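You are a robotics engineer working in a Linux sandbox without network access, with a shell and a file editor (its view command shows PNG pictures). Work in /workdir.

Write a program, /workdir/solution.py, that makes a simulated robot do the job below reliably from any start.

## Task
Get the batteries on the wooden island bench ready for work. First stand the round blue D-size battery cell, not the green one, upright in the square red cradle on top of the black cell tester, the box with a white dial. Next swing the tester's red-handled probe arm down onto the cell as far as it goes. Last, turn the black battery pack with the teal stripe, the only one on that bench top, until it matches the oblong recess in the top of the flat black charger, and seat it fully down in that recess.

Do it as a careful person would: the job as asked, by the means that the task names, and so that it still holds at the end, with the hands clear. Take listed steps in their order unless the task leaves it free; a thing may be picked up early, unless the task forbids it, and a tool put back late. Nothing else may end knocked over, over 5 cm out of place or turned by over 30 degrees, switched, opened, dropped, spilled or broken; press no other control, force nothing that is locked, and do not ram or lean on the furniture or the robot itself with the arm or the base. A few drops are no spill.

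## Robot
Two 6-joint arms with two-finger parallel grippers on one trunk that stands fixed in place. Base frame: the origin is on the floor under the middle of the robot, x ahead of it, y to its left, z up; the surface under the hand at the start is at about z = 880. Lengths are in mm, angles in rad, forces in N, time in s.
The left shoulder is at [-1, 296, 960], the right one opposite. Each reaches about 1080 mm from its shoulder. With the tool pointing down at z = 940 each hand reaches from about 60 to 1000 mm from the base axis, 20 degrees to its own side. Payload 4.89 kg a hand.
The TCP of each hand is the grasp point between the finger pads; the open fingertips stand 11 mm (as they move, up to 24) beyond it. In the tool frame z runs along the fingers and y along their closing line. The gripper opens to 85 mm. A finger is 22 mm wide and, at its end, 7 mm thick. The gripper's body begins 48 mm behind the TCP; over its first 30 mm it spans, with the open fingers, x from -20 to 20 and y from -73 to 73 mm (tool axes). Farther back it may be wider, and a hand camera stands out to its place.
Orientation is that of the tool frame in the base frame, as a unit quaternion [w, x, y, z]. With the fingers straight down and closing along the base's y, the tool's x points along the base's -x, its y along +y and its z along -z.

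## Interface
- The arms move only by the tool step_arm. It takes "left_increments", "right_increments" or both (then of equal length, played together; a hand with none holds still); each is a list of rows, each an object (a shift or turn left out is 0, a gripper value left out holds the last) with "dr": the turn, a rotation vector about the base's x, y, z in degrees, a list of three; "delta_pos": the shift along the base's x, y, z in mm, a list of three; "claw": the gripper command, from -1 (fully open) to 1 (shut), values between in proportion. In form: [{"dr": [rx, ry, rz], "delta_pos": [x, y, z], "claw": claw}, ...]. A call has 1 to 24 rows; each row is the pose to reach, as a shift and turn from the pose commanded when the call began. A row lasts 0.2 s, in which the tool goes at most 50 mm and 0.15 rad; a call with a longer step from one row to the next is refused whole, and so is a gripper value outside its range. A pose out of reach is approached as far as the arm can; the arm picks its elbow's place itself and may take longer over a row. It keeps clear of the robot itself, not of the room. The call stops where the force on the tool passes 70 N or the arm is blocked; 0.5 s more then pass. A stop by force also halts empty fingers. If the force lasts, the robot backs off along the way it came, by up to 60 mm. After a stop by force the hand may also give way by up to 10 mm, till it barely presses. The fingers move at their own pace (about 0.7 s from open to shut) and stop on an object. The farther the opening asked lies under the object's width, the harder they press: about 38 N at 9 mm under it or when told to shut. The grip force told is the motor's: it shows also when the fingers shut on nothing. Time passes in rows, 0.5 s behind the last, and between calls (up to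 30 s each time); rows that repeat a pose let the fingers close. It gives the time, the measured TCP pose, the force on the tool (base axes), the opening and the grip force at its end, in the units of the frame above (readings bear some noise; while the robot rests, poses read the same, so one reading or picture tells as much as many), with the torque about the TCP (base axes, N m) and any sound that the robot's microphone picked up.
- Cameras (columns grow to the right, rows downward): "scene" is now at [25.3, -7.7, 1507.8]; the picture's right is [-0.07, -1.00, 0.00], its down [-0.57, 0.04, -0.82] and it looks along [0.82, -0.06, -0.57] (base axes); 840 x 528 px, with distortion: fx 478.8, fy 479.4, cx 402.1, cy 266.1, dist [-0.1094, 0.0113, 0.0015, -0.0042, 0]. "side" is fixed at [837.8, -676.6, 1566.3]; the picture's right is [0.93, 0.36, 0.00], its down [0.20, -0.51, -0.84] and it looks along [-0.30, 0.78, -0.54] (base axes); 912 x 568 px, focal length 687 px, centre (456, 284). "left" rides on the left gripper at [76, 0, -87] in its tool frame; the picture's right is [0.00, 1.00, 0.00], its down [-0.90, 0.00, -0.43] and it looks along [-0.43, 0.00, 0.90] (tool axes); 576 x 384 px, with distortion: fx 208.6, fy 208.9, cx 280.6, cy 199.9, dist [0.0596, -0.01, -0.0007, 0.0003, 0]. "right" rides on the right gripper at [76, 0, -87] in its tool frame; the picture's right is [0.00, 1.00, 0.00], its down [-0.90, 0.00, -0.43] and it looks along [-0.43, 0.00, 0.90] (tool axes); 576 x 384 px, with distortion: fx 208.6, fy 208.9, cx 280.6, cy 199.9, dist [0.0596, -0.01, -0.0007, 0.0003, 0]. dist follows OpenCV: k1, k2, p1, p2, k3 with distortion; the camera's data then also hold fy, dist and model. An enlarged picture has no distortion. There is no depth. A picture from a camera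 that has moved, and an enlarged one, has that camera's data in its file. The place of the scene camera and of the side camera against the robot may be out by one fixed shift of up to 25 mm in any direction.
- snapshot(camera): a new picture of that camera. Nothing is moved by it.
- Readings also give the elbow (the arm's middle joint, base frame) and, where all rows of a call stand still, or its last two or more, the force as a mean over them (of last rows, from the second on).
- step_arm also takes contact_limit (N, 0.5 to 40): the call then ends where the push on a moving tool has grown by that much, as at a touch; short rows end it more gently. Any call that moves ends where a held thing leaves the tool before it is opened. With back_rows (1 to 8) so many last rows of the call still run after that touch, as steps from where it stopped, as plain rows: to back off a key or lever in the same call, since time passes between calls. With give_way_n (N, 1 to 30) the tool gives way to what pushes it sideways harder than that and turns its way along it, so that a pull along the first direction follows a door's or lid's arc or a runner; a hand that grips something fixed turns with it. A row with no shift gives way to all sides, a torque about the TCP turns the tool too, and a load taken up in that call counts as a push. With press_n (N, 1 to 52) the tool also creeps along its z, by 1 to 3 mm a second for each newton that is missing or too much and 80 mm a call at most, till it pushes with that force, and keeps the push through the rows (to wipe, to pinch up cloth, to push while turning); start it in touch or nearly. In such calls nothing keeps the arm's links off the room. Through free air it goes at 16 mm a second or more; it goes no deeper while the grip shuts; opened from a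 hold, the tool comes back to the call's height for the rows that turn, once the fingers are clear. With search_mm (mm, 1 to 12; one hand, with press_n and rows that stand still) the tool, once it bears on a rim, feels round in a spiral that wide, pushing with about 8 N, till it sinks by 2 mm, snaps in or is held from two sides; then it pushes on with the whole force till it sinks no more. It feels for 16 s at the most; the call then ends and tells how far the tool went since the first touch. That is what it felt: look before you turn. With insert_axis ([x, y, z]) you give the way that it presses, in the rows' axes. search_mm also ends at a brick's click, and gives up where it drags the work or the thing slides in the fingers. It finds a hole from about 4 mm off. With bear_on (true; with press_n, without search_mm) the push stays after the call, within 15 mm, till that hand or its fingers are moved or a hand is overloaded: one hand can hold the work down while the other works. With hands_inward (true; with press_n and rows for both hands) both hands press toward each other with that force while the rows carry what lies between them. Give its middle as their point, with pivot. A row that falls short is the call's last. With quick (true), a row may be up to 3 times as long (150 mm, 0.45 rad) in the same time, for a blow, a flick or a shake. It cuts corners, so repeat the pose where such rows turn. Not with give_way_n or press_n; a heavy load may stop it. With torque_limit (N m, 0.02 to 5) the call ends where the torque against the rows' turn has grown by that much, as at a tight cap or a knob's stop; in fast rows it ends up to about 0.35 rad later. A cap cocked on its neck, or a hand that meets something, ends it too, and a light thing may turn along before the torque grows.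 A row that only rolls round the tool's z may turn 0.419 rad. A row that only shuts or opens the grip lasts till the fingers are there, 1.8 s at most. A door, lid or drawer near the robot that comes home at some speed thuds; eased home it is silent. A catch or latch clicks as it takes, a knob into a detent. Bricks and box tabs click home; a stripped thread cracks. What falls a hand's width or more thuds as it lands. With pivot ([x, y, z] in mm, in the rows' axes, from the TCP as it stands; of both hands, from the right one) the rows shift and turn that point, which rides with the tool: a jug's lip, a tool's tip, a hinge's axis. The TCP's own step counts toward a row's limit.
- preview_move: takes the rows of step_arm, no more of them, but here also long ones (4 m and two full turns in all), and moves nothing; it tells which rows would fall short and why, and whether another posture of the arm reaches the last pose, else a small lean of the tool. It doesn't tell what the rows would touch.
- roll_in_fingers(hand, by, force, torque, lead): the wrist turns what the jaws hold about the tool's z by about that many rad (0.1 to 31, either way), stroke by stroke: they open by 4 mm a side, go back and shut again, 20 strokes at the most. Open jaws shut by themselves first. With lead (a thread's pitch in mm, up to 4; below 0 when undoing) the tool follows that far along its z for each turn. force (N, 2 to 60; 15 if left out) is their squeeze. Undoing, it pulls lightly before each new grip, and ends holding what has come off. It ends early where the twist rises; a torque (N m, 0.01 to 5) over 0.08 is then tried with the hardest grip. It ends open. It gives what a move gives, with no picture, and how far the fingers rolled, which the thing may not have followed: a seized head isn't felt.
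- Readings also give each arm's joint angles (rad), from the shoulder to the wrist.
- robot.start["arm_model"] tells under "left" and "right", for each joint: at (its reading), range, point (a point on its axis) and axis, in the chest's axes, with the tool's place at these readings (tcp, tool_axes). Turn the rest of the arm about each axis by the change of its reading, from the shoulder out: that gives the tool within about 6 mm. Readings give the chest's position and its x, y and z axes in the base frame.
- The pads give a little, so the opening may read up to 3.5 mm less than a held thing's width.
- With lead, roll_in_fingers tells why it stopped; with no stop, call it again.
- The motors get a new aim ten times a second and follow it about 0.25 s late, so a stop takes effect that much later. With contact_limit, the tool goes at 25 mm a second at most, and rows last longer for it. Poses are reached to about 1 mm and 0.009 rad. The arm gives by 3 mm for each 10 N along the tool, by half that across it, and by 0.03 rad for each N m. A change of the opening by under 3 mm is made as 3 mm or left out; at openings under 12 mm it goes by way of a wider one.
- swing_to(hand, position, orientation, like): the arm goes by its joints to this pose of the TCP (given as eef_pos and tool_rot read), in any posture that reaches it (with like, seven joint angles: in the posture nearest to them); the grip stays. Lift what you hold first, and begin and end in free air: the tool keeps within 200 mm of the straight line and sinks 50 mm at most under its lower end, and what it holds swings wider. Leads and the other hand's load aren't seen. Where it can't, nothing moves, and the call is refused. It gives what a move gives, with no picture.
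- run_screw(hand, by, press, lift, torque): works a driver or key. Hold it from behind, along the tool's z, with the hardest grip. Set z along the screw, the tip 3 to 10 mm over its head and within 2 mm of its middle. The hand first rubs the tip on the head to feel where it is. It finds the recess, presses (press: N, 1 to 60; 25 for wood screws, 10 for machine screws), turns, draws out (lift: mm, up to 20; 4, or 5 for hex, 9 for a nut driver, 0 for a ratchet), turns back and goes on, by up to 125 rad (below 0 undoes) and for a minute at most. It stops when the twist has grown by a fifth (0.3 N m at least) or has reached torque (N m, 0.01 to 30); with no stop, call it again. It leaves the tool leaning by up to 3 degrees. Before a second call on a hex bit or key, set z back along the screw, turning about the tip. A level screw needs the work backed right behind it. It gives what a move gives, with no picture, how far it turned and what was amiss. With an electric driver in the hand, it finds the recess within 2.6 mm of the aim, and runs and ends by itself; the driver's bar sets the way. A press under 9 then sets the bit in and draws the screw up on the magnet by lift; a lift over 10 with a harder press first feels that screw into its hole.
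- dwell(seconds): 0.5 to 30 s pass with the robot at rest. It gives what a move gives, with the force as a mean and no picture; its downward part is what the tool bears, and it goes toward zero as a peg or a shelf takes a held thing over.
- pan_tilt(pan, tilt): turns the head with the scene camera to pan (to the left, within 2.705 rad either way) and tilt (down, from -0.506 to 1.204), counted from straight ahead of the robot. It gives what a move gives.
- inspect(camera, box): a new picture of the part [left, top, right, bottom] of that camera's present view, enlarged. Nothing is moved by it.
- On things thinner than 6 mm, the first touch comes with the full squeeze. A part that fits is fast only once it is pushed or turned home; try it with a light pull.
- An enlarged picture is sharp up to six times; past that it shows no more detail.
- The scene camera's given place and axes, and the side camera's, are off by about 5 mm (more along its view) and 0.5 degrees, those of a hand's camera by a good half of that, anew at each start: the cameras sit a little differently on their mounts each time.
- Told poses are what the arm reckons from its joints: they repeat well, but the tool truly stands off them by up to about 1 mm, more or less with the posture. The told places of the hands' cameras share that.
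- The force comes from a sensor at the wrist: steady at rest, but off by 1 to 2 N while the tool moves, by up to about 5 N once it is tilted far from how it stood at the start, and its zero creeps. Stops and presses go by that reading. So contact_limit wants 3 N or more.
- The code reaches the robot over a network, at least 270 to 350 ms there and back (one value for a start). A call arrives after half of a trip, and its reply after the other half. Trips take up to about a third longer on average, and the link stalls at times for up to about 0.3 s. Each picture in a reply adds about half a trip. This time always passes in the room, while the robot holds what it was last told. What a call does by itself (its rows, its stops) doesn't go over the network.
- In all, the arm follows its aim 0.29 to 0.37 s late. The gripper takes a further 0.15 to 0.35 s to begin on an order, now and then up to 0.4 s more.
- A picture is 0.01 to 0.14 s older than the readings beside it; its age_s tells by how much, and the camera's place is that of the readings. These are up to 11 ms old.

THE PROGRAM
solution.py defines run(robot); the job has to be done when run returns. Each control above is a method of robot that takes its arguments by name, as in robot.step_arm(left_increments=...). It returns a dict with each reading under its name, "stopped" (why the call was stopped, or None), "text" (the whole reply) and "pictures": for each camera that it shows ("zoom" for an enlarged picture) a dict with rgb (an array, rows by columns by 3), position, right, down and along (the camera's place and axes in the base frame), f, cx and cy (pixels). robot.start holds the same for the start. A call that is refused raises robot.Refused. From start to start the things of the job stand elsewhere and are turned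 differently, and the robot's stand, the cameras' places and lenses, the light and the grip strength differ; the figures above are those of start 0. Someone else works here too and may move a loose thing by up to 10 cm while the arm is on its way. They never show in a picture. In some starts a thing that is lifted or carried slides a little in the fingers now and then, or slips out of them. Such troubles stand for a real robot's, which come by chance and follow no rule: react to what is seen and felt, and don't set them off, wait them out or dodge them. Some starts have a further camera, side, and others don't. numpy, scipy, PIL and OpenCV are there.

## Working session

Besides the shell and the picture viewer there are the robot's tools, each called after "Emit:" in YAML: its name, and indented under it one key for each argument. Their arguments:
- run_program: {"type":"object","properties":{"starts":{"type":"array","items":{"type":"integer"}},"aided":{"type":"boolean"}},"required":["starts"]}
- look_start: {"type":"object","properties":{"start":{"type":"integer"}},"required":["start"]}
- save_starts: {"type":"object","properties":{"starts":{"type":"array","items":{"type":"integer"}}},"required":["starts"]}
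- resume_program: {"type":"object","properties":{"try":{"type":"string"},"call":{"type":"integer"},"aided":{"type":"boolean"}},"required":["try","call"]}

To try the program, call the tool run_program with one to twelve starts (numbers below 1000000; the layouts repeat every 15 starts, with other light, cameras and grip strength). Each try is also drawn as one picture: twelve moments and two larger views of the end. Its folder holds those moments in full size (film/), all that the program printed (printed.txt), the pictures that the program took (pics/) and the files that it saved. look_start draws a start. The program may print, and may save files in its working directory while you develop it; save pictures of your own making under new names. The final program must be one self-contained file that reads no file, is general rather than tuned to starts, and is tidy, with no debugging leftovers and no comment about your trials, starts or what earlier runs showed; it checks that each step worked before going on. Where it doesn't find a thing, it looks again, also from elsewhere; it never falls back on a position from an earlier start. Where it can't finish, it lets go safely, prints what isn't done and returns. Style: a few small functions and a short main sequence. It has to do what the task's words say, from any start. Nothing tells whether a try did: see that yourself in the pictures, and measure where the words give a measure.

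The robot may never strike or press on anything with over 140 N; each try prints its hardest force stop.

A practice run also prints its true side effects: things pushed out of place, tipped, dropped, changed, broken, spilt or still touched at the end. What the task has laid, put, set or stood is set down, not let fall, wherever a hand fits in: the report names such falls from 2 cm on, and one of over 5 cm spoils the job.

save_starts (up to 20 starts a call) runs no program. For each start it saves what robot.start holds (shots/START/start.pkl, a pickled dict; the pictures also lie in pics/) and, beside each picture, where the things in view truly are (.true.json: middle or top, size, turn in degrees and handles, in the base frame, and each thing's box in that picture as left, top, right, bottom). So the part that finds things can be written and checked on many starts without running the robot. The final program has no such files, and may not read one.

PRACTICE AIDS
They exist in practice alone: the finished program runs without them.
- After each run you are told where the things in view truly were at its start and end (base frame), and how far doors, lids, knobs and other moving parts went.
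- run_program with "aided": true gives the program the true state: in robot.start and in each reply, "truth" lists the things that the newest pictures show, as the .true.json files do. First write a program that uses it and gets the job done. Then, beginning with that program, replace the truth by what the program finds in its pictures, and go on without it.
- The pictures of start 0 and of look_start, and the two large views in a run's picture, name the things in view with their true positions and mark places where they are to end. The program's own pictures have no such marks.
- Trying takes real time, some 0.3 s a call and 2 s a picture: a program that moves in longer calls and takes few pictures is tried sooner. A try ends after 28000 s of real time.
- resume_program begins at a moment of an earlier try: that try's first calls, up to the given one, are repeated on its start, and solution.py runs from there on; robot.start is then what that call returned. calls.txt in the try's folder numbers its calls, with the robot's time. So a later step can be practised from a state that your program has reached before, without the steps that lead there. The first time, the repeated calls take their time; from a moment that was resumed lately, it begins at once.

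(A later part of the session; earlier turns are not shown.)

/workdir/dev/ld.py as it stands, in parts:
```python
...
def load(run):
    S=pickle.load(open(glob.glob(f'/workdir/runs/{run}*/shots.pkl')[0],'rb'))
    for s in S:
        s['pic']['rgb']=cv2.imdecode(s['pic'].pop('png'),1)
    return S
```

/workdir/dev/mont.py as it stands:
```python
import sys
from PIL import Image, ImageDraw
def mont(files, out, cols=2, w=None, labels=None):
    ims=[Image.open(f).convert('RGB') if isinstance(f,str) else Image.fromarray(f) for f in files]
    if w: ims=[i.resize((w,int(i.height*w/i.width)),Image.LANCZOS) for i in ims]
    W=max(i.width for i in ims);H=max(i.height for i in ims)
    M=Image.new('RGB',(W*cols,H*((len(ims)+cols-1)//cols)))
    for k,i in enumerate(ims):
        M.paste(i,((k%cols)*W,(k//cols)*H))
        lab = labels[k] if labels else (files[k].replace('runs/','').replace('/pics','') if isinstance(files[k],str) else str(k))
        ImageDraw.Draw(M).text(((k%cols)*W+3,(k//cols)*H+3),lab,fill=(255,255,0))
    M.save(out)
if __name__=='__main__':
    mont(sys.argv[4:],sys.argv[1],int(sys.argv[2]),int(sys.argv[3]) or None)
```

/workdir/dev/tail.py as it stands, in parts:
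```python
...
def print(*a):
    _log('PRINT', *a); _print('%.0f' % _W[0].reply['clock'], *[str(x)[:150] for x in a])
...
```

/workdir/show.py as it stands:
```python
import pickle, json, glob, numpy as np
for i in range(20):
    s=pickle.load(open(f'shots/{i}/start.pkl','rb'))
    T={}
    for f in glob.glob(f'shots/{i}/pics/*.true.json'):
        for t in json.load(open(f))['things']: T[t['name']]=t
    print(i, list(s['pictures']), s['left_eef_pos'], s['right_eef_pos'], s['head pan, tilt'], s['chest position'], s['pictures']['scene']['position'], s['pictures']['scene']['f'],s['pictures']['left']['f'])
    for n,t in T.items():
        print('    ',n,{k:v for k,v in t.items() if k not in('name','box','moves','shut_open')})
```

```bash
cd /workdir; cat dev/sol.py
```

```text
"""Stand the blue cell in the tester, lower the probe onto it and seat the pack in its charger.

Poses are 4 x 4 matrices in the base frame; lengths are in mm and angles in degrees.
"""
from collections import namedtuple
from contextlib import suppress
from itertools import cycle

import cv2
import numpy as np
from numpy.linalg import inv, norm
from scipy.ndimage import map_coordinates, maximum_filter1d
from scipy.optimize import least_squares
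from scipy.spatial.transform import Rotation

BENCH = 880                          # height of the bench top
CLUTTER = BENCH + 95                 # top of the things that stand on it, save the raised probe
ARM_AXIS = np.array([60, -420])      # the upright axis about which the right arm swings
OPEN = 85                            # widest gap between the fingers


class Mishap(Exception):
    """Something went wrong that another attempt may put right."""


class Failure(Exception):
    """The job cannot go on."""


# ---------------------------------------------------------------- geometry

def shift(x, y, z):
    pose = np.eye(4)
    pose[:3, 3] = x, y, z
    return pose


def turn(x, y, z):
    pose = np.eye(4)
    pose[:3, :3] = cv2.Rodrigues(np.radians([x, y, z]))[0]
    return pose


def place(pose):
    return pose[:3, 3]


def nudge(by, pose=np.eye(4)):
    """A pose shifted along the base axes and turned on the spot about them."""
    return shift(*place(pose) + by[:3]) @ turn(*by[3:]) @ shift(*-place(pose)) @ pose


def at_height(height, pose):
    return shift(0, 0, height - pose[2, 3]) @ pose


def rotation(pose):
    return Rotation.from_matrix(pose[:3, :3]).as_rotvec(degrees=True)


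def apply(pose, points):
    return points @ pose[:3, :3].T + place(pose)


def leaning(angle):
    """The tool pointing down and leaning towards x, with its camera behind it."""
    return turn(0, 180 - angle, 0)


def outward(point):
    """An upright frame at a point whose x leads away from the arm's axis."""
    x, y = point[:2] - ARM_AXIS
    return shift(*point) @ turn(0, 0, np.degrees(np.arctan2(y, x)))


def outwardness(pose, direction):
    """How nearly a direction in a pose's frame leads away from the arm's axis, from -1 to 1."""
    return pose[:3, :3] @ direction @ outward(place(pose))[:3, 0]


def toppled(pose):
    return pose[2, 2] < 0.7


def facing_out(pose):
    """Of the two poses of an oblong thing, the one whose x, or z if it is toppled, leads away from the arm."""
    length, half_turn = ((0, 0, 1), turn(180, 0, 0)) if toppled(pose) else ((1, 0, 0), turn(0, 0, 180))
    return pose if outwardness(pose, length) > 0 else pose @ half_turn


# ---------------------------------------------------------------- what the things look like

def block(x, y, low, high):
    return np.array([(a, b, z) for a in (-x, x) for b in (-y, y) for z in (low, high)], float)


def rod(radius, low, high):
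    angles = np.linspace(0, 2 * np.pi, 32, endpoint=False)
    return np.array([(radius * np.cos(a), radius * np.sin(a), z) for a in angles for z in (low, high)])


def stances(heights, yaws, pitch=0):
    """For each height over the bench, the poses that a thing may have there."""
    return [[shift(0, 0, BENCH + height) @ turn(0, 0, yaw) @ turn(0, pitch, 0) for yaw in yaws] for height in heights]


# A part is a convex shape of one colour; a flat one shows only from the side that it faces.
Part = namedtuple("Part", "colour points faces", defaults=[None])
# A thing is sought by its first part, in the given stances, confirmed by its signs and measured by all its parts.
Thing = namedtuple("Thing", "name parts signs stances width height", defaults=[None, None])

HINGE = shift(41, 0, 62)             # the probe's hinge, from the floor of the cradle
HANDLE = Part("red", rod(6.25, 64, 125))
CELL_BODY = Part("blue", np.vstack([rod(16.7, -28.5, 26.5), rod(15, -30, 28)]))
CELL_FOOT = Part("blue", rod(6, -30, -29))
STRIPE = [Part("teal", apply(turn(0, 0, yaw), block(0, half, 3.5, 13) + (out, 0, 0)), turn(0, 0, yaw)[:3, 0])
          for yaw, out, half in ((0, 53.3, 34.7), (90, 34.7, 53.3), (180, 53.3, 34.7), (270, 34.7, 53.3))]

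CRADLE = Thing("the tester's cradle", [Part("red", block(25.5, 25.5, 1.2, 15.5))],
               [[Part("red", apply(HINGE, HANDLE.points))]], stances([75], range(0, 360, 5)))
RECESS = Thing("the charger's recess", [Part("gold", block(11, 14.5, 0.2, 0.3))],
               [[Part("black", block(60, 45, 0, 1))]], stances([40], range(0, 180, 10)))
CELL = Thing("the blue cell", [CELL_BODY, Part("steel", rod(4.7, 29.5, 30), (0, 0, 1))],
             [[CELL_BODY]], stances([30, 70, 105], [0]) + stances([16.5, 60, 100], range(0, 180, 10), 90), 33, 60)
PACK = Thing("the battery pack", [Part("white", block(3.1, 22.8, 27, 27.1))] + STRIPE,
             [[Part("black", block(48, 30, 25, 26))], STRIPE], stances([26, 66], range(0, 180, 5)), 70, 52)

HUES = {"red": (335, 14, 0.33, 60), "blue": (195, 265, 0.15, 30),        # first and last hue, least saturation
        "teal": (125, 190, 0.2, 45), "wood": (14, 70, 0.2, 70)}          # and least brightness
MARKS = {"gold": (36, 5, 70), "white": (5, 16, 45)}    # bright on dark: greatest width, gap bridged, least contrast
TINTS = {"red": (1, -2, 1), "blue": (-1, 0, 1), "teal": (-1, 2, -1), "gold": (2, 0, -1), "steel": (1, 0, -1)}

# How far a pose may be off along and about the base axes.
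ROUGH, ASKEW, FLAT = (15, 15, 0, 0, 0, 6), (10, 10, 8, 9, 9, 6), (5, 5, 0, 0, 0, 3)
LOOSE, GRIPPED = (5, 5, 5, 3, 3, 3), (2.5, 2.5, 8, 1.5, 1.5, 1)
NUDGES = np.random.default_rng(0).normal(size=(3000, 6))


# ---------------------------------------------------------------- seeing

def camera_pose(picture):
    pose = np.eye(4)
    pose[:3] = np.transpose([picture[key] for key in ("right", "down", "along", "position")])
    return pose


class View:
    """An undistorted picture of the surroundings of a target point, with its camera's pose."""

    def __init__(self, picture, target, correction=np.eye(4)):
        self.rgb = cv2.GaussianBlur(picture["rgb"].astype(np.float32), (0, 0), 0.7)
        self.focal, self.centre = picture["f"], np.array([picture["cx"], picture["cy"]])
        self.camera = camera_pose(picture) @ correction
        self.scale = self.focal / apply(inv(self.camera), target)[2]
        self.masks = {}

    def project(self, points):
        seen = apply(inv(self.camera), points)
        return self.centre + self.focal * seen[..., :2] / seen[..., 2:]

    def on_level(self, pixel, height):
        ray = self.camera[:3, :3] @ np.append(pixel - self.centre, self.focal)
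        return place(self.camera) + ray * (height - self.camera[2, 3]) / ray[2]

    def square(self, size):
        return np.ones((int(size * self.scale + 1) | 1,) * 2, np.uint8)

    def disc(self, size):
        half = len(self.square(size)) // 2
        return np.uint8(np.hypot(*np.ogrid[-half:half + 1, -half:half + 1]) < half + 0.5)

    def mask(self, colour):
        if colour not in self.masks:
            hue, saturation, value = cv2.split(cv2.cvtColor(self.rgb, cv2.COLOR_RGB2HSV))
            if colour in HUES:
                first, last, palest, darkest = HUES[colour]
                found = ((hue - first) % 360 < (last - first) % 360) & (saturation > palest) & (value > darkest)
            elif colour in MARKS:
                width, gap, contrast = MARKS[colour]
                above = cv2.morphologyEx(self.tint("gold"), cv2.MORPH_TOPHAT, self.square(width))
                found = above > np.maximum(cv2.dilate(above, self.square(4)) / 2, contrast)
                found = cv2.morphologyEx(found.astype(np.uint8), cv2.MORPH_CLOSE, self.disc(gap))
            else:
                found = (saturation < 0.3) & (value < 190) | (value < 60)
            self.masks[colour] = found.astype(np.uint8)
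        return self.masks[colour]

    def tint(self, colour):
        """A grey picture that is bright where the colour is."""
        if colour in TINTS:
            return self.rgb @ np.float32(TINTS[colour])
        return cv2.GaussianBlur(self.mask(colour) * np.float32(100), (0, 0), 1)

    def showing(self, parts, pose):
        eye = apply(inv(pose), place(self.camera))
        return [part for part in parts
                if part.faces is None or np.dot(part.faces, eye - part.points[0]) > 0.2 * norm(eye)]

    def outline(self, part, pose):
        """The corners of a part's outline, in the thing's frame and in the picture."""
        pixels = self.project(apply(pose, part.points)).astype(np.float32)
        corners = cv2.convexHull(pixels, returnPoints=False)[:, 0]
        return part.points[corners], pixels[corners]

    def cover(self, parts, pose):
        """The share of some like-coloured parts that does show that colour."""
        inside = np.zeros(self.rgb.shape[:2], np.uint8)
        for part in self.showing(parts, pose):
            cv2.fillConvexPoly(inside, np.rint(self.outline(part, pose)[1]).astype(np.int32), 1)
        return cv2.mean(self.mask(parts[0].colour), inside)[0]

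    def profiles(self, part, pose, steps):
        """Points along a part's outline, their normals and how its tint drops at steps along each normal."""
        corners, pixels = self.outline(part, pose)
        sides = np.roll(pixels, -1, axis=0) - pixels
        lengths = norm(sides, axis=1)
        index = np.interp(np.arange(0.5, lengths.sum() - 0.5, self.scale),
                          np.append(0, lengths.cumsum()), np.arange(len(sides) + 1))
        side, share = index.astype(int), index[:, None] % 1
        points = corners[side] * (1 - share) + np.roll(corners, -1, axis=0)[side] * share
        normals = sides[side] @ [[0, -1], [1, 0]] / lengths[side, None]
        lines = self.project(apply(pose, points))[:, None] + steps[:, None] * normals[:, None]
        level = map_coordinates(self.tint(part.colour), [lines[..., 1], lines[..., 0]], order=1, cval=np.nan)
        return points, normals, np.nan_to_num(level[:, :-6] - level[:, 6:])

    def edges(self, parts, pose, slack, within):
        """Match outlines to colour edges: all together by trying nudges, then each point by itself."""
        far = int(2 * (2 * max(slack) + within) * self.scale) + 6
        steps = np.arange(-far, far + 1) / 2
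        profiles = [self.profiles(part, pose, steps) for part in self.showing(parts, pose)]
        points, normals, drop = map(np.concatenate, zip(*profiles))
        steps, pixels = steps[3:-3], self.project(apply(pose, points))
        slopes = [((self.project(apply(nudge(unit, pose), points)) - pixels) * normals).sum(axis=1)
                  for unit in np.eye(6)]
        offsets = (NUDGES * slack @ slopes).clip(steps[0], steps[-1])
        votes = maximum_filter1d(drop.clip(15, 45), int(2 * within * self.scale) | 1)
        votes = votes[np.arange(len(points)), np.rint(2 * (offsets - steps[0])).astype(int)].sum(axis=1)
        expected = offsets[np.argmax(votes - 100 * (NUDGES ** 2).sum(axis=1))]
        near = abs(steps - expected[:, None]) <= within * self.scale + 0.5
        peaks = drop * (near & (drop >= maximum_filter1d(drop, 3)))
        pixels += steps[peaks.argmax(axis=1), None] * normals
        hit = peaks.max(axis=1) > 25
        return points[hit], normals[hit], pixels[hit], hit.mean()


def middle(polygon):
    moments = cv2.moments(polygon)
    return np.array([moments["m10"], moments["m01"]]) / max(moments["m00"], 1e-6)


def match(view, thing, patch, stance):
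    """Slide a stance under a coloured patch of the picture; gives how well it explains the patch, and the pose."""
    part = thing.parts[0]
    level = apply(stance, part.points.mean(axis=0))[2]
    target = view.on_level(middle(patch), level)
    if target[0] < 200 or target[1] > 400 or not 330 < norm(target[:2] - ARM_AXIS) < 1050:
        return 0, stance
    pose = shift(*target[:2], 0) @ stance
    pose = shift(*target - view.on_level(middle(view.outline(part, pose)[1]), level)) @ pose
    outline = view.outline(part, pose)[1]
    shared = cv2.intersectConvexConvex(patch, outline)[0]
    score = shared / (cv2.contourArea(patch) + cv2.contourArea(outline) - shared)
    for sign in thing.signs:
        score *= view.cover(sign, pose) if score > 0.2 else 0
    return score, pose


def spot(view, thing):
    """Rough poses of a thing in a picture, the likeliest first."""
    found = []
    for contour in cv2.findContours(view.mask(thing.parts[0].colour), cv2.RETR_LIST, cv2.CHAIN_APPROX_SIMPLE)[0]:
        patch = cv2.convexHull(contour).astype(np.float32)
        if 60 < cv2.contourArea(patch) / view.scale ** 2 < 8000:
            found += [max((match(view, thing, patch, stance) for stance in level), key=lambda m: m[0])
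                      for level in thing.stances]
    return [pose for score, pose in sorted(found, key=lambda m: -m[0])[:5] if score > 0.15]


def fit(views, parts, pose, slack, mount_slack=0):
    """Adjust a pose, and the camera's mount if that has slack, till the parts' outlines lie on colour edges.

    Gives the share of the outlines that met an edge, the pose and the mount's correction.
    """
    def posed(view, change):
        camera = view.camera @ nudge(change[6:] * mount_slack)
        return view.camera @ inv(camera) @ nudge(change[:6] * slack, pose)

    def misfit(change, edges, limit):
        gaps = [((view.project(apply(posed(view, change), points)) - pixels) * normals).sum(axis=1) / view.scale
                for view, (points, normals, pixels, _) in zip(views, edges)]
        return np.append(limit * np.tanh(np.concatenate(gaps) / limit), 1.5 * change)

    change = np.zeros(12)
    for search, within in ((1, 2.5), (0.3, 1.5), (0, 1.5), (0, 1)):
        edges = [view.edges(parts, posed(view, change), np.multiply(search, slack), within) for view in views]
        change = least_squares(misfit, change, args=(edges, within), ftol=1e-4).x
    met = np.mean([share for *_, share in edges])
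    return met, nudge(change[:6] * slack, pose), nudge(change[6:] * mount_slack)


def recognise(views, parts, guesses, slack, least):
    """The best of some guesses, refined, or None if none has the right outline and colour."""
    fits = [fit(views, parts, guess, slack)[:2] for guess in guesses]
    fits = [(met, pose) for met, pose in fits if met >= least and views[-1].cover(parts[:1], pose) > 0.25]
    return max(fits, key=lambda f: f[0])[1] if fits else None


# ---------------------------------------------------------------- the robot

class Worker:
    """The right arm with its hand camera, and the head."""

    def __init__(self, robot):
        self.robot, self.reply = robot, robot.start
        self.lens = robot.start["pictures"]["right"]
        self.mount = inv(self.pose) @ camera_pose(self.lens)
        self.correction = np.eye(4)
        self.bearings = cycle((0, 15, -15))
        self.last_seen, self.blocked, self.taken_at = {}, [], None

    @property
    def pose(self):
        pose = shift(*self.reply["right_eef_pos"])
        pose[:3, :3] = Rotation.from_quat(np.roll(self.reply["right_tool_rot"], -1)).as_matrix()
< truncated lines 326-380 >
...n (*pixel - half, *pixel + half)])
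        return View(reply["pictures"]["zoom"], target, self.correction)

    def overlook(self, target, radius=170, back=200):
        """Look at the surroundings of a point from high above the bench, each time from another side."""
        reach = norm(target[:2] - ARM_AXIS)
        side = outward(target) @ turn(0, 0, next(self.bearings))
        self.rise(BENCH + 170)
        self.move(at_height(BENCH + 300, side @ shift(np.clip(reach - back, 380, 800) - reach, 0, 0) @ leaning(15)))
        return self.look(target, radius)

    def scan(self, pan, tilt):
        """A picture from the head, with the hand out of the way."""
        self.rise(BENCH + 170)
        self.move(shift(380, -380, 1300) @ leaning(0))
        self.reply = self.robot.pan_tilt(pan=pan, tilt=tilt)
        picture = self.robot.inspect(camera="scene", box=[150, 99, 675, 429])["pictures"]["zoom"]
        return View(picture, np.add(picture["position"], np.multiply(picture["along"], 900)))


# ---------------------------------------------------------------- finding and measuring

HEAD_POSES = [(pan, tilt) for tilt in (0.68, 1.0) for pan in (-0.1, -0.6, 0.4)]


def survey(worker):
    """Note from the head roughly where everything is."""
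    worker.clear_left_arm()
    view = worker.scan(*HEAD_POSES[0])
    for thing in (CRADLE, RECESS, CELL, PACK):
        worker.last_seen[thing.name] = spot(view, thing)


def guesses(worker, thing):
    """Where to look for a thing: where it last was, where the head sees it, then all over the bench."""
    yield from worker.last_seen[thing.name]
    for head_pose in HEAD_POSES:
        yield from spot(worker.scan(*head_pose), thing)
    for x, y in ((550, -300), (550, 0), (750, 150), (800, -100), (800, -400)):
        yield shift(x, y, 0) @ thing.stances[0][0]


def locate(worker, thing):
    """Find a thing with the hand camera, a loose one also from straight above; gives its pose and the pictures."""
    loose = thing is CELL or thing is PACK
    for guess in guesses(worker, thing):
        with suppress(Mishap):
            views = [worker.overlook(place(guess), 170 if loose else 280)]
            rough = spot(views[0], thing) + [guess]
            if loose:
                views.append(worker.overlook(place(rough[0]), back=-30))
            for slack in (ROUGH, ASKEW) if loose else (ROUGH,):
                pose = recognise(views, thing.parts, rough, slack, 0.58)
                if pose is not None:
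                    worker.last_seen[thing.name] = [pose]
                    return (pose if thing is CRADLE else facing_out(pose)), views
    raise Failure(f"{thing.name} is nowhere to be seen")


def calibrate(worker):
    """Find how the hand camera sits on its mount, from the charger's contacts seen from several sides."""
    for _ in range(3):
        recess, views = locate(worker, RECESS)[0], []
        for roll, distance, aside in ((0, 200, 0), (-100, 110, 0), (0, 85, 50), (100, 110, 0)):
            above = outward(place(recess)) @ shift(0, aside, 0) @ leaning(20)
            worker.move(above @ turn(0, 0, roll) @ shift(0, 0, -distance))
            views.append(worker.look(place(recess), 32))
        met, recess, correction = fit(views, RECESS.parts, recess, (8, 8, 3, 0, 0, 4), (4, 4, 5, 0.4, 0.4, 0.4))
        if met > 0.7:
            worker.correction, worker.last_seen[RECESS.name] = correction, [recess]
            return
    raise Failure("the hand camera could not be checked against the charger")


def measure(worker, holder):
    """The exact pose of the cradle or the recess, with x leading to its back."""
    for _ in range(3):
        pose = locate(worker, holder)[0]
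        worker.move(pose @ shift(-40, 0, 110) @ leaning(22))
        pose = recognise([worker.look(place(pose), 48)], holder.parts, [pose], FLAT, 0.6)
        if pose is not None:
            worker.last_seen[holder.name] = [pose]
            return pose
    raise Failure(f"{holder.name} could not be measured")


def confirm(worker, thing, pose, slack, least=0.35):
    """Measure from close by a thing that should be about at a pose."""
    view = worker.look(place(pose), 0.6 * (thing.width + thing.height))
    pose = recognise([view], thing.parts, [pose], slack, least)
    if pose is None:
        raise Mishap(f"{thing.name} is not where it should be")
    worker.last_seen[thing.name] = [pose]
    return pose


# ---------------------------------------------------------------- grasping

# A way to take a thing: its pose, the tool's pose in its frame, and the gap to come down with.
Grasp = namedtuple("Grasp", "pose tool gap")

# Points round the hand in the tool's frame: (out from the pad, z) beside a finger, and (x, y, z) at body and camera.
FINGER = (2, 8), (8, 8), (2, -7), (8, -7), (15, -7), (22, -12), (29, -12), (32, -32), (42, -37)
BODY = [(x, y, z) for x, z in ((-30, -50), (30, -50), (-45, -85), (70, -60), (100, -70)) for y in (-30, 0, 30)]


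def grasps(thing, pose, holder):
    """The ways of taking a thing from which it can go into its holder, the best first."""
    if thing is PACK:
        return [Grasp(pose, shift(along, 0, 11) @ leaning(15), OPEN) for along in (0, -10, 10, -20, 20)]
    if toppled(pose):
        return [Grasp(pose, shift(-11, 0, 17) @ leaning(55), 56)]
    pose = pose @ turn(0, 0, rotation(inv(pose) @ holder)[2])
    yaws = sorted(range(-90, 61, 10), key=abs) if pose[2, 3] < CLUTTER else [0]
    return [Grasp(pose @ turn(0, 0, yaw), shift(0, 0, 13) @ leaning(22), 56) for yaw in yaws]


def crowding(views, grasp):
    """How many points round the hand would come down where no picture shows bare wood behind them."""
    fingers = [(x, side * (grasp.gap / 2 + out), z) for x in (-20, -7, 7, 20) for side in (-1, 1) for out, z in FINGER]
    points = apply(grasp.pose @ grasp.tool, np.array(fingers + BODY))
    bare = [map_coordinates(view.mask("wood"), view.project(points).T[::-1], order=0) for view in views]
    return np.sum(~np.any(bare, axis=0) & (points[:, 2] < CLUTTER))


def roomiest(worker, views, choices):
    """The grasp with the most room, if possible not one that was blocked before."""
    def cost(rank, grasp):
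        offsets = [inv(tool) @ grasp.pose @ grasp.tool for tool in worker.blocked]
        tried = sum(norm(place(offset)) < 7 and norm(rotation(offset)) < 25 for offset in offsets)
        return crowding(views, grasp) + 20 * tried + rank / 5

    return min(enumerate(choices), key=lambda ranked: cost(*ranked))[1]


def pick(worker, thing, grasp):
    """Grasp a thing once it keeps still; gives its pose in the tool's frame."""
    pose, tool, gap = grasp
    hover = max((pose @ tool)[2, 3] + 55, CLUTTER + 20)
    worker.move(at_height(hover + 60, pose @ tool))
    worker.grip(gap)
    for _ in range(4):
        worker.move(at_height(hover, pose @ tool))
        before, pose = pose, confirm(worker, thing, pose, LOOSE)
        if norm(place(pose) - place(before)) < 3:
            break
    else:
        raise Mishap(f"{thing.name} does not keep still")
    if worker.move(pose @ tool, contact_limit=6):
        worker.blocked.append(pose @ tool)
        raise Mishap(f"the fingers met something beside {thing.name}")
    before, pose = pose, confirm(worker, thing, pose, GRIPPED)
    if norm(place(pose) - place(before)) > 6:
        raise Mishap(f"{thing.name} was moved")
    worker.grip(0)
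    worker.taken_at = worker.pose
    return in_hand(worker, thing, inv(worker.pose) @ pose)


def in_hand(worker, thing, held):
    """Check the grip and see how the thing sits in it now."""
    if not worker.holds():
        raise Mishap(f"{thing.name} is not in the fingers")
    return inv(worker.pose) @ confirm(worker, thing, worker.pose @ held, GRIPPED, least=0.2)


# ---------------------------------------------------------------- carrying and setting down

def route(origin, seat):
    """Poses that take a thing up, round the front of its holder and over its seat."""
    ahead, aside, _ = apply(inv(seat), place(origin))
    front = [seat @ shift(-min(160, abs(aside) / 2 + 40), 0, 0)] if np.hypot(ahead, aside) > 80 else []
    return [at_height(max(seat[2, 3], origin[2, 3]) + 40, pose) for pose in [origin] + front + [seat]]


def carry(worker, thing, held, poses):
    for pose in poses:
        worker.move(pose @ inv(held), step=25)
        held = in_hand(worker, thing, held)
    return held


def seated(pose, seat):
    *aside, above = place(pose) - place(seat)
    return norm(aside) < 7 and above < 6 and pose[:3, 2] @ seat[:3, 2] > np.cos(np.radians(4))


def set_down(worker, thing, held, seat):
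    """Lower a held thing till it touches, and let go if it is all the way in its seat; tells whether it was."""
    for _ in range(2):
        worker.move(shift(0, 0, 30) @ seat @ inv(held))
        touched = worker.move(shift(0, 0, -10) @ seat @ inv(held), contact_limit=12 if thing is PACK else 6)
        held = in_hand(worker, thing, held)
        if touched and seated(worker.pose @ held, seat):
            worker.release()
            if not seated(confirm(worker, thing, seat, GRIPPED), seat):
                raise Mishap(f"{thing.name} did not stay as it was set down")
            return True
        held = carry(worker, thing, held, [shift(0, 0, 30) @ worker.pose @ held])
    return False


def lies_ready(views, pose, cradle):
    """Whether a toppled cell has its cap leading away from the arm, and room for the hand that will right it."""
    aligned = outwardness(pose, (0, 0, 1)) > 0.7 and views[0].cover([CELL_FOOT], pose) > 0.8
    return aligned and crowding(views, grasps(CELL, pose, cradle)[0]) < 3


def bare_spot(worker, cradle):
    """The pose for a lying cell where the bench before the tester is clearest."""
    spots = [at_height(BENCH + CELL.width / 2, outward(apply(cradle, (-ahead, aside, 0))))
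             for ahead in (340, 310, 370, 280) for aside in (0, -50, 50, -100, 100)]
    view, room = worker.overlook(place(spots[0])), Part("wood", block(80, 70, -16, 0) + (30, 0, 0))
    return max(spots, key=lambda pose: view.cover([room], pose)) @ turn(0, 90, 0)


def lay_out(worker, views, pose, cradle):
    """Take a toppled cell by its sides or its ends and lay it in the open, its cap leading away from the arm."""
    choices = [Grasp(pose @ turn(flip, 0, 0), shift(-10, 0, 0) @ leaning(90) @ turn(0, 0, roll), gap)
               for roll, gap in ((0, 56), (90, 80)) for flip in (0, 180)]
    choices = [grasp for grasp in choices if outwardness(grasp.pose @ grasp.tool, (-1, 0, 0)) > -0.7]
    goal, height = bare_spot(worker, cradle), max(pose[2, 3], BENCH + 60) + 35
    held = pick(worker, CELL, roomiest(worker, views, choices))
    held = carry(worker, CELL, held, [at_height(height, worker.pose @ held), at_height(height, goal)])
    if worker.look(place(worker.pose), 50).cover([CELL_FOOT], worker.pose @ held) < 0.8:
        goal = goal @ turn(-150, 0, 0)
    if not set_down(worker, CELL, held, goal):
        raise Mishap(f"{CELL.name} could not be laid down")


def recover(worker, thing):
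    """Get the hand empty and clear, putting back first whatever it still holds."""
    with suppress(Mishap):
        if worker.holds():
            worker.rise(BENCH + 170)
            worker.move(at_height(BENCH + 170, worker.taken_at), step=25)
            worker.move(shift(0, 0, -10) @ worker.taken_at, contact_limit=6)
    worker.last_seen[thing.name].insert(0, shift(*place(worker.pose)[:2], 0) @ thing.stances[0][0])
    with suppress(Mishap):
        worker.release()


def transfer(worker, thing, holder):
    """Bring a thing into its holder, starting over after a slip or a miss; gives the holder's pose."""
    floor = measure(worker, holder)
    for _ in range(15):
        try:
            pose, views = locate(worker, thing)
            if toppled(pose) and not lies_ready(views, pose, floor):
                lay_out(worker, views, pose, floor)
                continue
            seat = floor @ shift(0, 0, thing.height / 2)
            held = pick(worker, thing, roomiest(worker, views, grasps(thing, pose, floor)))
            held = carry(worker, thing, held, route(worker.pose @ held, seat))
            if set_down(worker, thing, held, seat):
                return floor
            recover(worker, thing)
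            floor = measure(worker, holder)
        except Mishap as mishap:
            print(f"Starting over: {mishap}")
            recover(worker, thing)
    raise Failure(f"{thing.name} would not go into {holder.name}")


# ---------------------------------------------------------------- the probe

def probe_angle(worker, cradle):
    """How far the probe is swung down from upright."""
    hinge = cradle @ HINGE
    worker.rise(BENCH + 200)
    worker.move(cradle @ shift(-90, 0, 230) @ leaning(35))
    worker.grip(OPEN)
    view = worker.look(apply(hinge, (-35, 0, 45)), 120)
    swung = [hinge @ turn(0, -angle, 0) for angle in range(0, 91, 15)]
    pose = recognise([view], [HANDLE], swung, (1.2, 1.2, 0.5, 5, 5, 0), 0.5)
    if pose is None:
        raise Failure("the probe's handle is not to be seen")
    return -rotation(inv(hinge) @ pose)[1]


def pushing(cradle, angle):
    """The tool's pose with its shut fingertips on the back of the handle, swung down by an angle."""
    lean, radius = np.interp(angle, (30, 80), (45, 20)), np.interp(angle, (30, 80), (112, 95))
    tips = apply(HINGE @ turn(0, -angle, 0), (6.3, 0, radius))
    return cradle @ shift(*tips) @ leaning(lean) @ shift(-11, 0, -24)


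def lower_probe(worker, cradle):
    """Push the probe down along its arc till it rests on the cell."""
    angle = probe_angle(worker, cradle)
    for _ in range(3):
        behind = min(angle, 85) - 11
        worker.grip(0)
        worker.move(shift(0, 0, 30) @ pushing(cradle, behind))
        worker.move(pushing(cradle, behind), step=15)
        worker.follow([pushing(cradle, swung) for swung in np.arange(behind, 80, 4)])
        touched = worker.follow([pushing(cradle, swung) for swung in range(80, 99, 3)], contact_limit=5)
        worker.rise(worker.pose[2, 3] + 60)
        angle = probe_angle(worker, cradle)
        if touched and angle > 85:
            return
    raise Failure("the probe does not stay down on the cell")


# ---------------------------------------------------------------- the job

def run(robot):
    worker = Worker(robot)
    to_do = ["standing the blue cell in the cradle", "lowering the probe onto it", "seating the pack in the charger"]
    try:
        survey(worker)
        calibrate(worker)
        cradle = transfer(worker, CELL, CRADLE)
        to_do.pop(0)
        lower_probe(worker, cradle)
        to_do.pop(0)
        transfer(worker, PACK, RECESS)
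        to_do.pop(0)
    except (Failure, Mishap, robot.Refused) as trouble:
        print(f"Stopped, as {trouble}. Not done: {'; '.join(to_do)}.")
    with suppress(Mishap):
        worker.rise(BENCH + 220)
```

```bash
cd /workdir; cat dev/tail.py; cat dev/build.sh; cat dev/drop.py; cat /tmp/t.py; cat dev/show.py; ls; ls runs 2>/dev/null | tail
```

```text
# ======== development wrapper
import pickle as _pk, traceback as _tb
_LOG, _SHOTS, _T, _CTX = [], [], {}, []
_W = [None]
def _fmt(p):
    if p is None: return 'None'
    return '(%.1f %.1f %.1f yaw %.1f tilt %.1f)' % (*p[:3, 3], np.degrees(np.arctan2(p[1, 0], p[0, 0])), np.degrees(np.arccos(np.clip(p[2, 2], -1, 1))))
def _log(*a):
    t = _W[0].reply['clock'] if _W[0] else 0
    _LOG.append('%6.1f %s%s' % (t, ' ' * len(_CTX), ' '.join(str(x) for x in a)))
_print = print
def print(*a):
    _log('PRINT', *a); _print('%.0f' % _W[0].reply['clock'], *[str(x)[:150] for x in a])
class _Robot:
    def __init__(s, r):
        s._r = r; s.start = r.start; s.Refused = r.Refused
        if 'right' not in r.start['pictures']: s.start = dict(r.start, pictures=r.snapshot(camera='right')['pictures'])
        for t in r.start.get('truth', []): _T[t['name']] = t
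    def __getattr__(s, name):
        f = getattr(s._r, name)
        def call(**kw):
            r = f(**kw)
            for t in r.get('truth', []) or []: _T[t['name']] = t
            if name == 'inspect':
                pic = dict(r['pictures']['zoom']); pic['png'] = cv2.imencode('.png', pic.pop('rgb'))[1]
                w = _W[0]
                _SHOTS.append(dict(tag='/'.join(_CTX), cam=kw['camera'], pic=pic, pose=w.pose, corr=w.correction, gap=w.reply['right_finger_gap'], T=dict(_T), fits=[]))
            if name == 'step_arm' and (r['stopped'] or 'contact_limit' in kw or 'heard' in r['text']):
                _log('arm', r['stopped'], r['right_eef_pos'], r['right_wrist_force'], r['right_finger_gap'], [l for l in r['text'].split('\n') if 'heard' in l])
            return r
        return call
def _wrap(name):
    f = globals()[name]
    def g(*a, **k):
        th = [x.name.split()[-1] for x in a if isinstance(x, Thing)]
        _CTX.append(name + (':' + th[0] if th else ''))
        try: return f(*a, **k)
        except Exception as e:
            if not getattr(e, '_l', 0): _log('RAISE', _CTX[-1], e); e._l = 1
            raise
        finally: _CTX.pop()
    globals()[name] = g
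for _n in 'survey calibrate locate measure pick carry set_down lay_out recover transfer probe_angle lower_probe'.split(): _wrap(_n)
_fit = fit
def fit(views, parts, pose, slack, *a):
    out = _fit(views, parts, pose, slack, *a)
    name = {'blue': 'blue d cell', 'white': 'battery pack', 'gold': 'charger dock', 'red': 'cell tester cradle'}[parts[0].colour]
    err = ''
    if parts[0] is HANDLE: err = 'true %s' % _T.get('cell tester probe', {}).get('now')
    elif name in _T:
        t = _T[name]; err = 'err %s tilt %s' % (np.round(place(out[1]) - t.get('centre', t.get('top')), 1), t.get('tilt'))
    _log('#%d' % (len(_SHOTS) - 1), '/'.join(_CTX[-2:]), parts[0].colour, 'met %.2f cov %.2f' % (out[0], views[-1].cover(parts[:1], out[1])), _fmt(out[1]), 'moved %.1f' % norm(place(out[1]) - place(pose)), err)
    if a: _log('mount', np.round(place(out[2]), 1), np.round(rotation(out[2]), 2))
    _SHOTS[-1]['fits'].append(dict(parts=[tuple(p) for p in parts], guess=pose, slack=slack, met=out[0], pose=out[1]))
    return out
_roomiest = roomiest
def roomiest(worker, views, choices):
    g = _roomiest(worker, views, choices)
    _log('room', [int(crowding(views, c)) for c in choices], 'took', [c is g for c in choices].index(True))
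    return g
_View = View.__init__
def _vi(s, picture, target, *a):
    _View(s, picture, target, *a); _SHOTS[-1]['target'] = np.array(target)
View.__init__ = _vi
_Worker = Worker.__init__
def _wi(s, r): _W[0] = s; _Worker(s, r)
Worker.__init__ = _wi
_run = run
def run(robot):
    try: _run(_Robot(robot))
    except Exception: _print(_tb.format_exc()[-600:]); _log(_tb.format_exc())
    finally:
        _log('end'); open('log.txt', 'w').write('\n'.join(_LOG) + '\n'); _pk.dump(_SHOTS, open('shots.pkl', 'wb'))
cd /workdir; cat dev/sol.py dev/tail.py "$@" > solution.py; python -c "import solution"

def _drops(robot, thing, holder, scen):
    global measure
    w = Worker(robot)
    survey(w); calibrate(w)
    floor = measure(w, holder)
    _m = measure
    measure = lambda *a: floor
    seat = floor @ shift(0, 0, thing.height / 2)
    key = 'blue d cell' if thing is CELL else 'battery pack'
    for by in scen:
        _log('SCENARIO', by)
        try:
            for k in range(5):
                try:
                    pose, views = locate(w, thing); held = pick(w, thing, roomiest(w, views, grasps(thing, pose, floor)))
                    carry(w, thing, held, route(w.pose @ held, seat) + [at_height(seat[2, 3] + 45, seat @ nudge(by)), seat @ nudge(by)])
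                    break
                except Mishap as m: recover(w, thing)
            w.grip(OPEN if thing is PACK else 60)
            recover(w, thing); w.look(place(w.pose) - (0, 0, 100), 170)
            t = _T[key]; n = len(_SHOTS); c = w.reply['clock']
            _print(by, 'fell to', np.round(apply(inv(floor), np.array(t['centre']))), t['tilt'], 'shot', n)
            transfer(w, thing, holder)
            t = _T[key]; _print('   ok', np.round(apply(inv(floor), np.array(t['centre']))), t['tilt'], round(w.reply['clock'] - c))
        except (Failure, Mishap) as f:
            _print('   FAIL', f); break
    w.rise(1100)
import sys; sys.path.insert(0,'/workdir/dev')
from show import *
S=load('014_start61')
for i in (22,26):
    f=S[i]['fits'][0]; met,p,_=fit([view(S[i])],CELL.parts,f['guess'],GRIPPED); print(met, place(p)-place(f['guess']))
S=load('014_start65'); V=[view(S[81]),view(S[82])]
pose=facing_out(max(S[82]['fits'],key=lambda f:f['met'])['pose'])
for roll,gap in ((0,56),(90,80)):
    for flip in (0,180):
        g=Grasp(pose @ turn(flip, 0, 0), shift(-10, 0, 0) @ leaning(90) @ turn(0, 0, roll), gap)
        print(roll,flip,crowding(V,g),outwardness(g.pose@g.tool,(-1,0,0)))
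goal=outward(np.array([600,-420,896.]))@turn(0,90,0)
for gl in (goal,goal@turn(-150,0,0)):
    for roll in (0,90): x=-(gl@leaning(90)@turn(0,0,roll))[:3,0]; print(roll,np.degrees(np.arctan2(x[1],x[0])))
for r,i in (('70',9),('73',9),('83',9),('86',9),('85',14),('84',9),('74',9),('70',23),('73',23),('83',23),('86',23),('84',33)):
    S=load('013_start'+r); V=[view(S[i-1]),view(S[i])]; th=CELL if 'cell' in S[i]['tag'] else PACK
    pose=facing_out(max(S[i]['fits'],key=lambda f:f['met'])['pose'])
    G=grasps(th,pose,shift(824,-25,955)@turn(0,0,45))
    if th is CELL: G.sort(key=lambda g:rotation(g.pose)[2])
    print(r,S[i]['tag'],[int(crowding(V,g)) for g in G])
import sys; sys.path.insert(0,'/workdir/dev')
from ld import *; from sol import *
def view(s): return View(s['pic'],s['target'],s['corr'] if s['cam']=='right' else np.eye(4))
def draw(s,edges=True):
    v=view(s); im=s['pic']['rgb'].copy()
    if s['fits']:
        f=max(s['fits'],key=lambda f:f['met']); parts=[Part(*p) for p in f['parts']]
        for part in v.showing(parts,f['pose']):
            cv2.polylines(im,[(v.outline(part,f['pose'])[1]*16).astype(np.int32)],True,(0,255,0),1,cv2.LINE_AA,4)
        if edges:
            for q in v.edges(parts,f['pose'],np.zeros(6),1)[2][::2]: cv2.circle(im,tuple((q*16).astype(int)),16,(255,255,0),-1,cv2.LINE_AA,4)
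    return im
if __name__=='__main__':
    I=[];L=[]
    for a in sys.argv[3:]:
        run,idx=a.split(':'); S=load(run)
        for i in (range(len(S)) if idx=='' else eval('np.r_[%s]'%idx.replace('-',':'))):
            if i<len(S): I.append(draw(S[i])); L.append(f"{run[9:]} #{i} "+'/'.join(S[i]['tag'].split('/')[-2:]))
    mont(I,'/tmp/a.png',int(sys.argv[1]),int(sys.argv[2]),L)
dev
pics
runs
shots
show.py
solution.py
start0
013_start61
013_start70
013_start73
013_start74
013_start83
013_start84
013_start85
013_start86
014_start61
014_start65
```

```bash
cd /workdir; sed -n 300,385p dev/sol.py; cat dev/ld.py; cat dev/stat.py
```

```text
def recognise(views, parts, guesses, slack, least):
    """The best of some guesses, refined, or None if none has the right outline and colour."""
    fits = [fit(views, parts, guess, slack)[:2] for guess in guesses]
    fits = [(met, pose) for met, pose in fits if met >= least and views[-1].cover(parts[:1], pose) > 0.25]
    return max(fits, key=lambda f: f[0])[1] if fits else None


# ---------------------------------------------------------------- the robot

class Worker:
    """The right arm with its hand camera, and the head."""

    def __init__(self, robot):
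        self.robot, self.reply = robot, robot.start
        self.lens = robot.start["pictures"]["right"]
        self.mount = inv(self.pose) @ camera_pose(self.lens)
        self.correction = np.eye(4)
        self.bearings = cycle((0, 15, -15))
        self.last_seen, self.blocked, self.taken_at = {}, [], None

    @property
    def pose(self):
        pose = shift(*self.reply["right_eef_pos"])
        pose[:3, :3] = Rotation.from_quat(np.roll(self.reply["right_tool_rot"], -1)).as_matrix()
        return pose

    def follow(self, poses, **options):
        """Pass through closely spaced poses; tells whether a touch ended the move."""
        for first in range(0, len(poses), 24):
            start = self.pose
            rows = [{"delta_pos": (place(pose) - place(start)).tolist(), "dr": rotation(pose @ inv(start)).tolist()}
                    for pose in poses[first:first + 24]]
            self.reply = self.robot.step_arm(right_increments=rows, **options)
            if self.reply["stopped"]:
                if "as much as was asked" in self.reply["stopped"]:
                    return True
                raise Mishap(self.reply["stopped"])
        if norm(place(self.pose) - place(poses[-1])) > 10:
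            raise Mishap("a place is out of reach")
        return False

    def move(self, goal, step=45, **options):
        """Go straight to a pose, turning by way of the wrist's middle position."""
        neutral = outward(place(goal)) @ leaning(0)
        neutral[:3, 3] = 0
        start, end = (np.append(place(pose), rotation(pose @ inv(neutral))) for pose in (self.pose, goal))
        count = int(max(norm(end[:3] - start[:3]) / step, norm(end[3:] - start[3:]) / 7)) + 1
        return self.follow([nudge(by, neutral) for by in np.linspace(start, end, count + 1)[1:]], **options)

    def rise(self, height):
        if self.pose[2, 3] < height - 5:
            self.move(at_height(height, self.pose))

    def grip(self, gap):
        self.reply = self.robot.step_arm(right_increments=[{"claw": 1 - 2 * gap / OPEN}])

    def holds(self):
        return self.reply["right_finger_gap"] > 28 and self.reply["right_finger_force"] > 10

    def release(self):
        """Let go and draw the fingers back."""
        if self.holds():
            self.grip(min(self.reply["right_finger_gap"] + 18, OPEN))
        self.move(self.pose @ shift(0, 0, -np.clip(BENCH + 200 - self.pose[2, 3], 0, 70)))
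        self.grip(OPEN)

    def clear_left_arm(self):
        way = np.subtract((380, 330, 1300), self.reply["left_eef_pos"])
        shares = np.linspace(0, 1, int(norm(way) / 45) + 2)[1:]
        self.reply = self.robot.step_arm(left_increments=[{"delta_pos": (way * share).tolist()} for share in shares])

    def look(self, target, radius):
        """An enlarged picture from the hand of what lies within a radius of the target."""
        seen = apply(inv(self.pose @ self.mount), target)
        size = np.array(self.lens["rgb"].shape[1::-1])
        half = size / 2 * np.clip(2 * radius * self.lens["f"] / seen[2] / size[1], 1 / 6, 1)
        pixel = self.lens["f"] * seen[:2] / seen[2] + (self.lens["cx"], self.lens["cy"])
        pixel = pixel.clip(half, size - half)
        reply = self.robot.inspect(camera="right", box=[int(edge) for edge in (*pixel - half, *pixel + half)])
        return View(reply["pictures"]["zoom"], target, self.correction)

    def overlook(self, target, radius=170, back=200):
        """Look at the surroundings of a point from high above the bench, each time from another side."""
        reach = norm(target[:2] - ARM_AXIS)
        side = outward(target) @ turn(0, 0, next(self.bearings))
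import pickle, cv2, glob, sys, numpy as np
sys.path.insert(0,'/workdir/dev')
from mont import mont
def load(run):
    S=pickle.load(open(glob.glob(f'/workdir/runs/{run}*/shots.pkl')[0],'rb'))
    for s in S:
        s['pic']['rgb']=cv2.imdecode(s['pic'].pop('png'),1)
    return S
import sys, glob, re, collections, numpy as np
D=collections.defaultdict(list); F=collections.defaultdict(list)
for d in sorted(sum([glob.glob(f'/workdir/runs/{a}*') for a in sys.argv[1:]],[])):
    G=collections.defaultdict(list)
    for l in open(d+'/log.txt'):
        m=re.match(r'\s*([\d.]+)\s+#(\d+) (\S+) (\w+) met ([\d.]+) cov ([\d.]+) \((\S+) (\S+) (\S+) yaw (\S+) tilt (\S+)\) moved (\S+) (?:err \[(.*)\])?',l)
        if m: G[int(m[2]),m[3].split('/')[-1]].append((float(m[5]),np.linalg.norm([float(x) for x in m[13].split()]) if m[13] else np.nan,np.array([float(m[k]) for k in (7,8,9)]),float(m[11])))
    for (i,k),v in G.items():
        v.sort(key=lambda a:-a[0]); D[k].append((v[0][0],v[0][1],d.split('/')[-1]+f':{i}'))
        o=[a[0] for a in v[1:] if np.linalg.norm(a[2]-v[0][2])>7 or abs(a[3]-v[0][3])>20]
        if o: F[k].append((o[0],v[0][0],d.split('/')[-1]+f':{i}'))
for k,v in D.items():
    v.sort(); print(k,len(v),'low met',[(a,n) for a,_,n in v[:3]],'| err',[(round(float(e),1),n) for _,e,n in sorted([x for x in v if x[0]>.2],key=lambda a:-a[1])[:2]],'| false',sorted(F[k])[::-1][:2])
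```

```bash
cd /workdir; python - <<'E'
import json,glob
for s in range(15):
    T={}
    for f in glob.glob(f'shots/{s}/**/*.true.json',recursive=True):
        d=json.load(open(f))
        for t in (d if isinstance(d,list) else d.get('things',d.get('truth',[]))): T[t['name']]=t
    if s==0:
        for k,t in T.items(): print(k,{a:b for a,b in t.items() if a not in('box','name')})
    print(s,len(T))
E
```

```text
blue d cell {'centre': [610.0, -211.0, 910.0], 'size': [33.0, 33.0, 60.0], 'yaw': -36.0, 'tilt': 0, 'foot_top_z': [880.0, 940.0]}
cell tester cradle {'top': [824.0, -25.0, 955.0], 'size': [39.0, 39.0], 'yaw': -45.0}
cell tester probe {'centre': [853.0, 4.0, 1100.0], 'handles': [[853.0, 4.0, 1111.0]], 'moves': 'turns', 'axis': [0.71, -0.71, 0.0], 'pivot': [853.0, 4.0, 1017.0], 'now': 0.0, 'shut_open': [0.0, 90.0]}
battery pack {'centre': [525.0, -97.0, 906.0], 'size': [70.0, 106.0, 52.0], 'yaw': -172.0, 'tilt': 0, 'foot_top_z': [880.0, 932.0]}
charger dock {'top': [677.0, 111.0, 920.0], 'size': [76.0, 112.0], 'yaw': -45.0}
0 5
1 5
2 6
3 5
4 5
5 5
6 5
7 7
8 6
9 5
10 5
11 5
12 5
13 5
14 5
```

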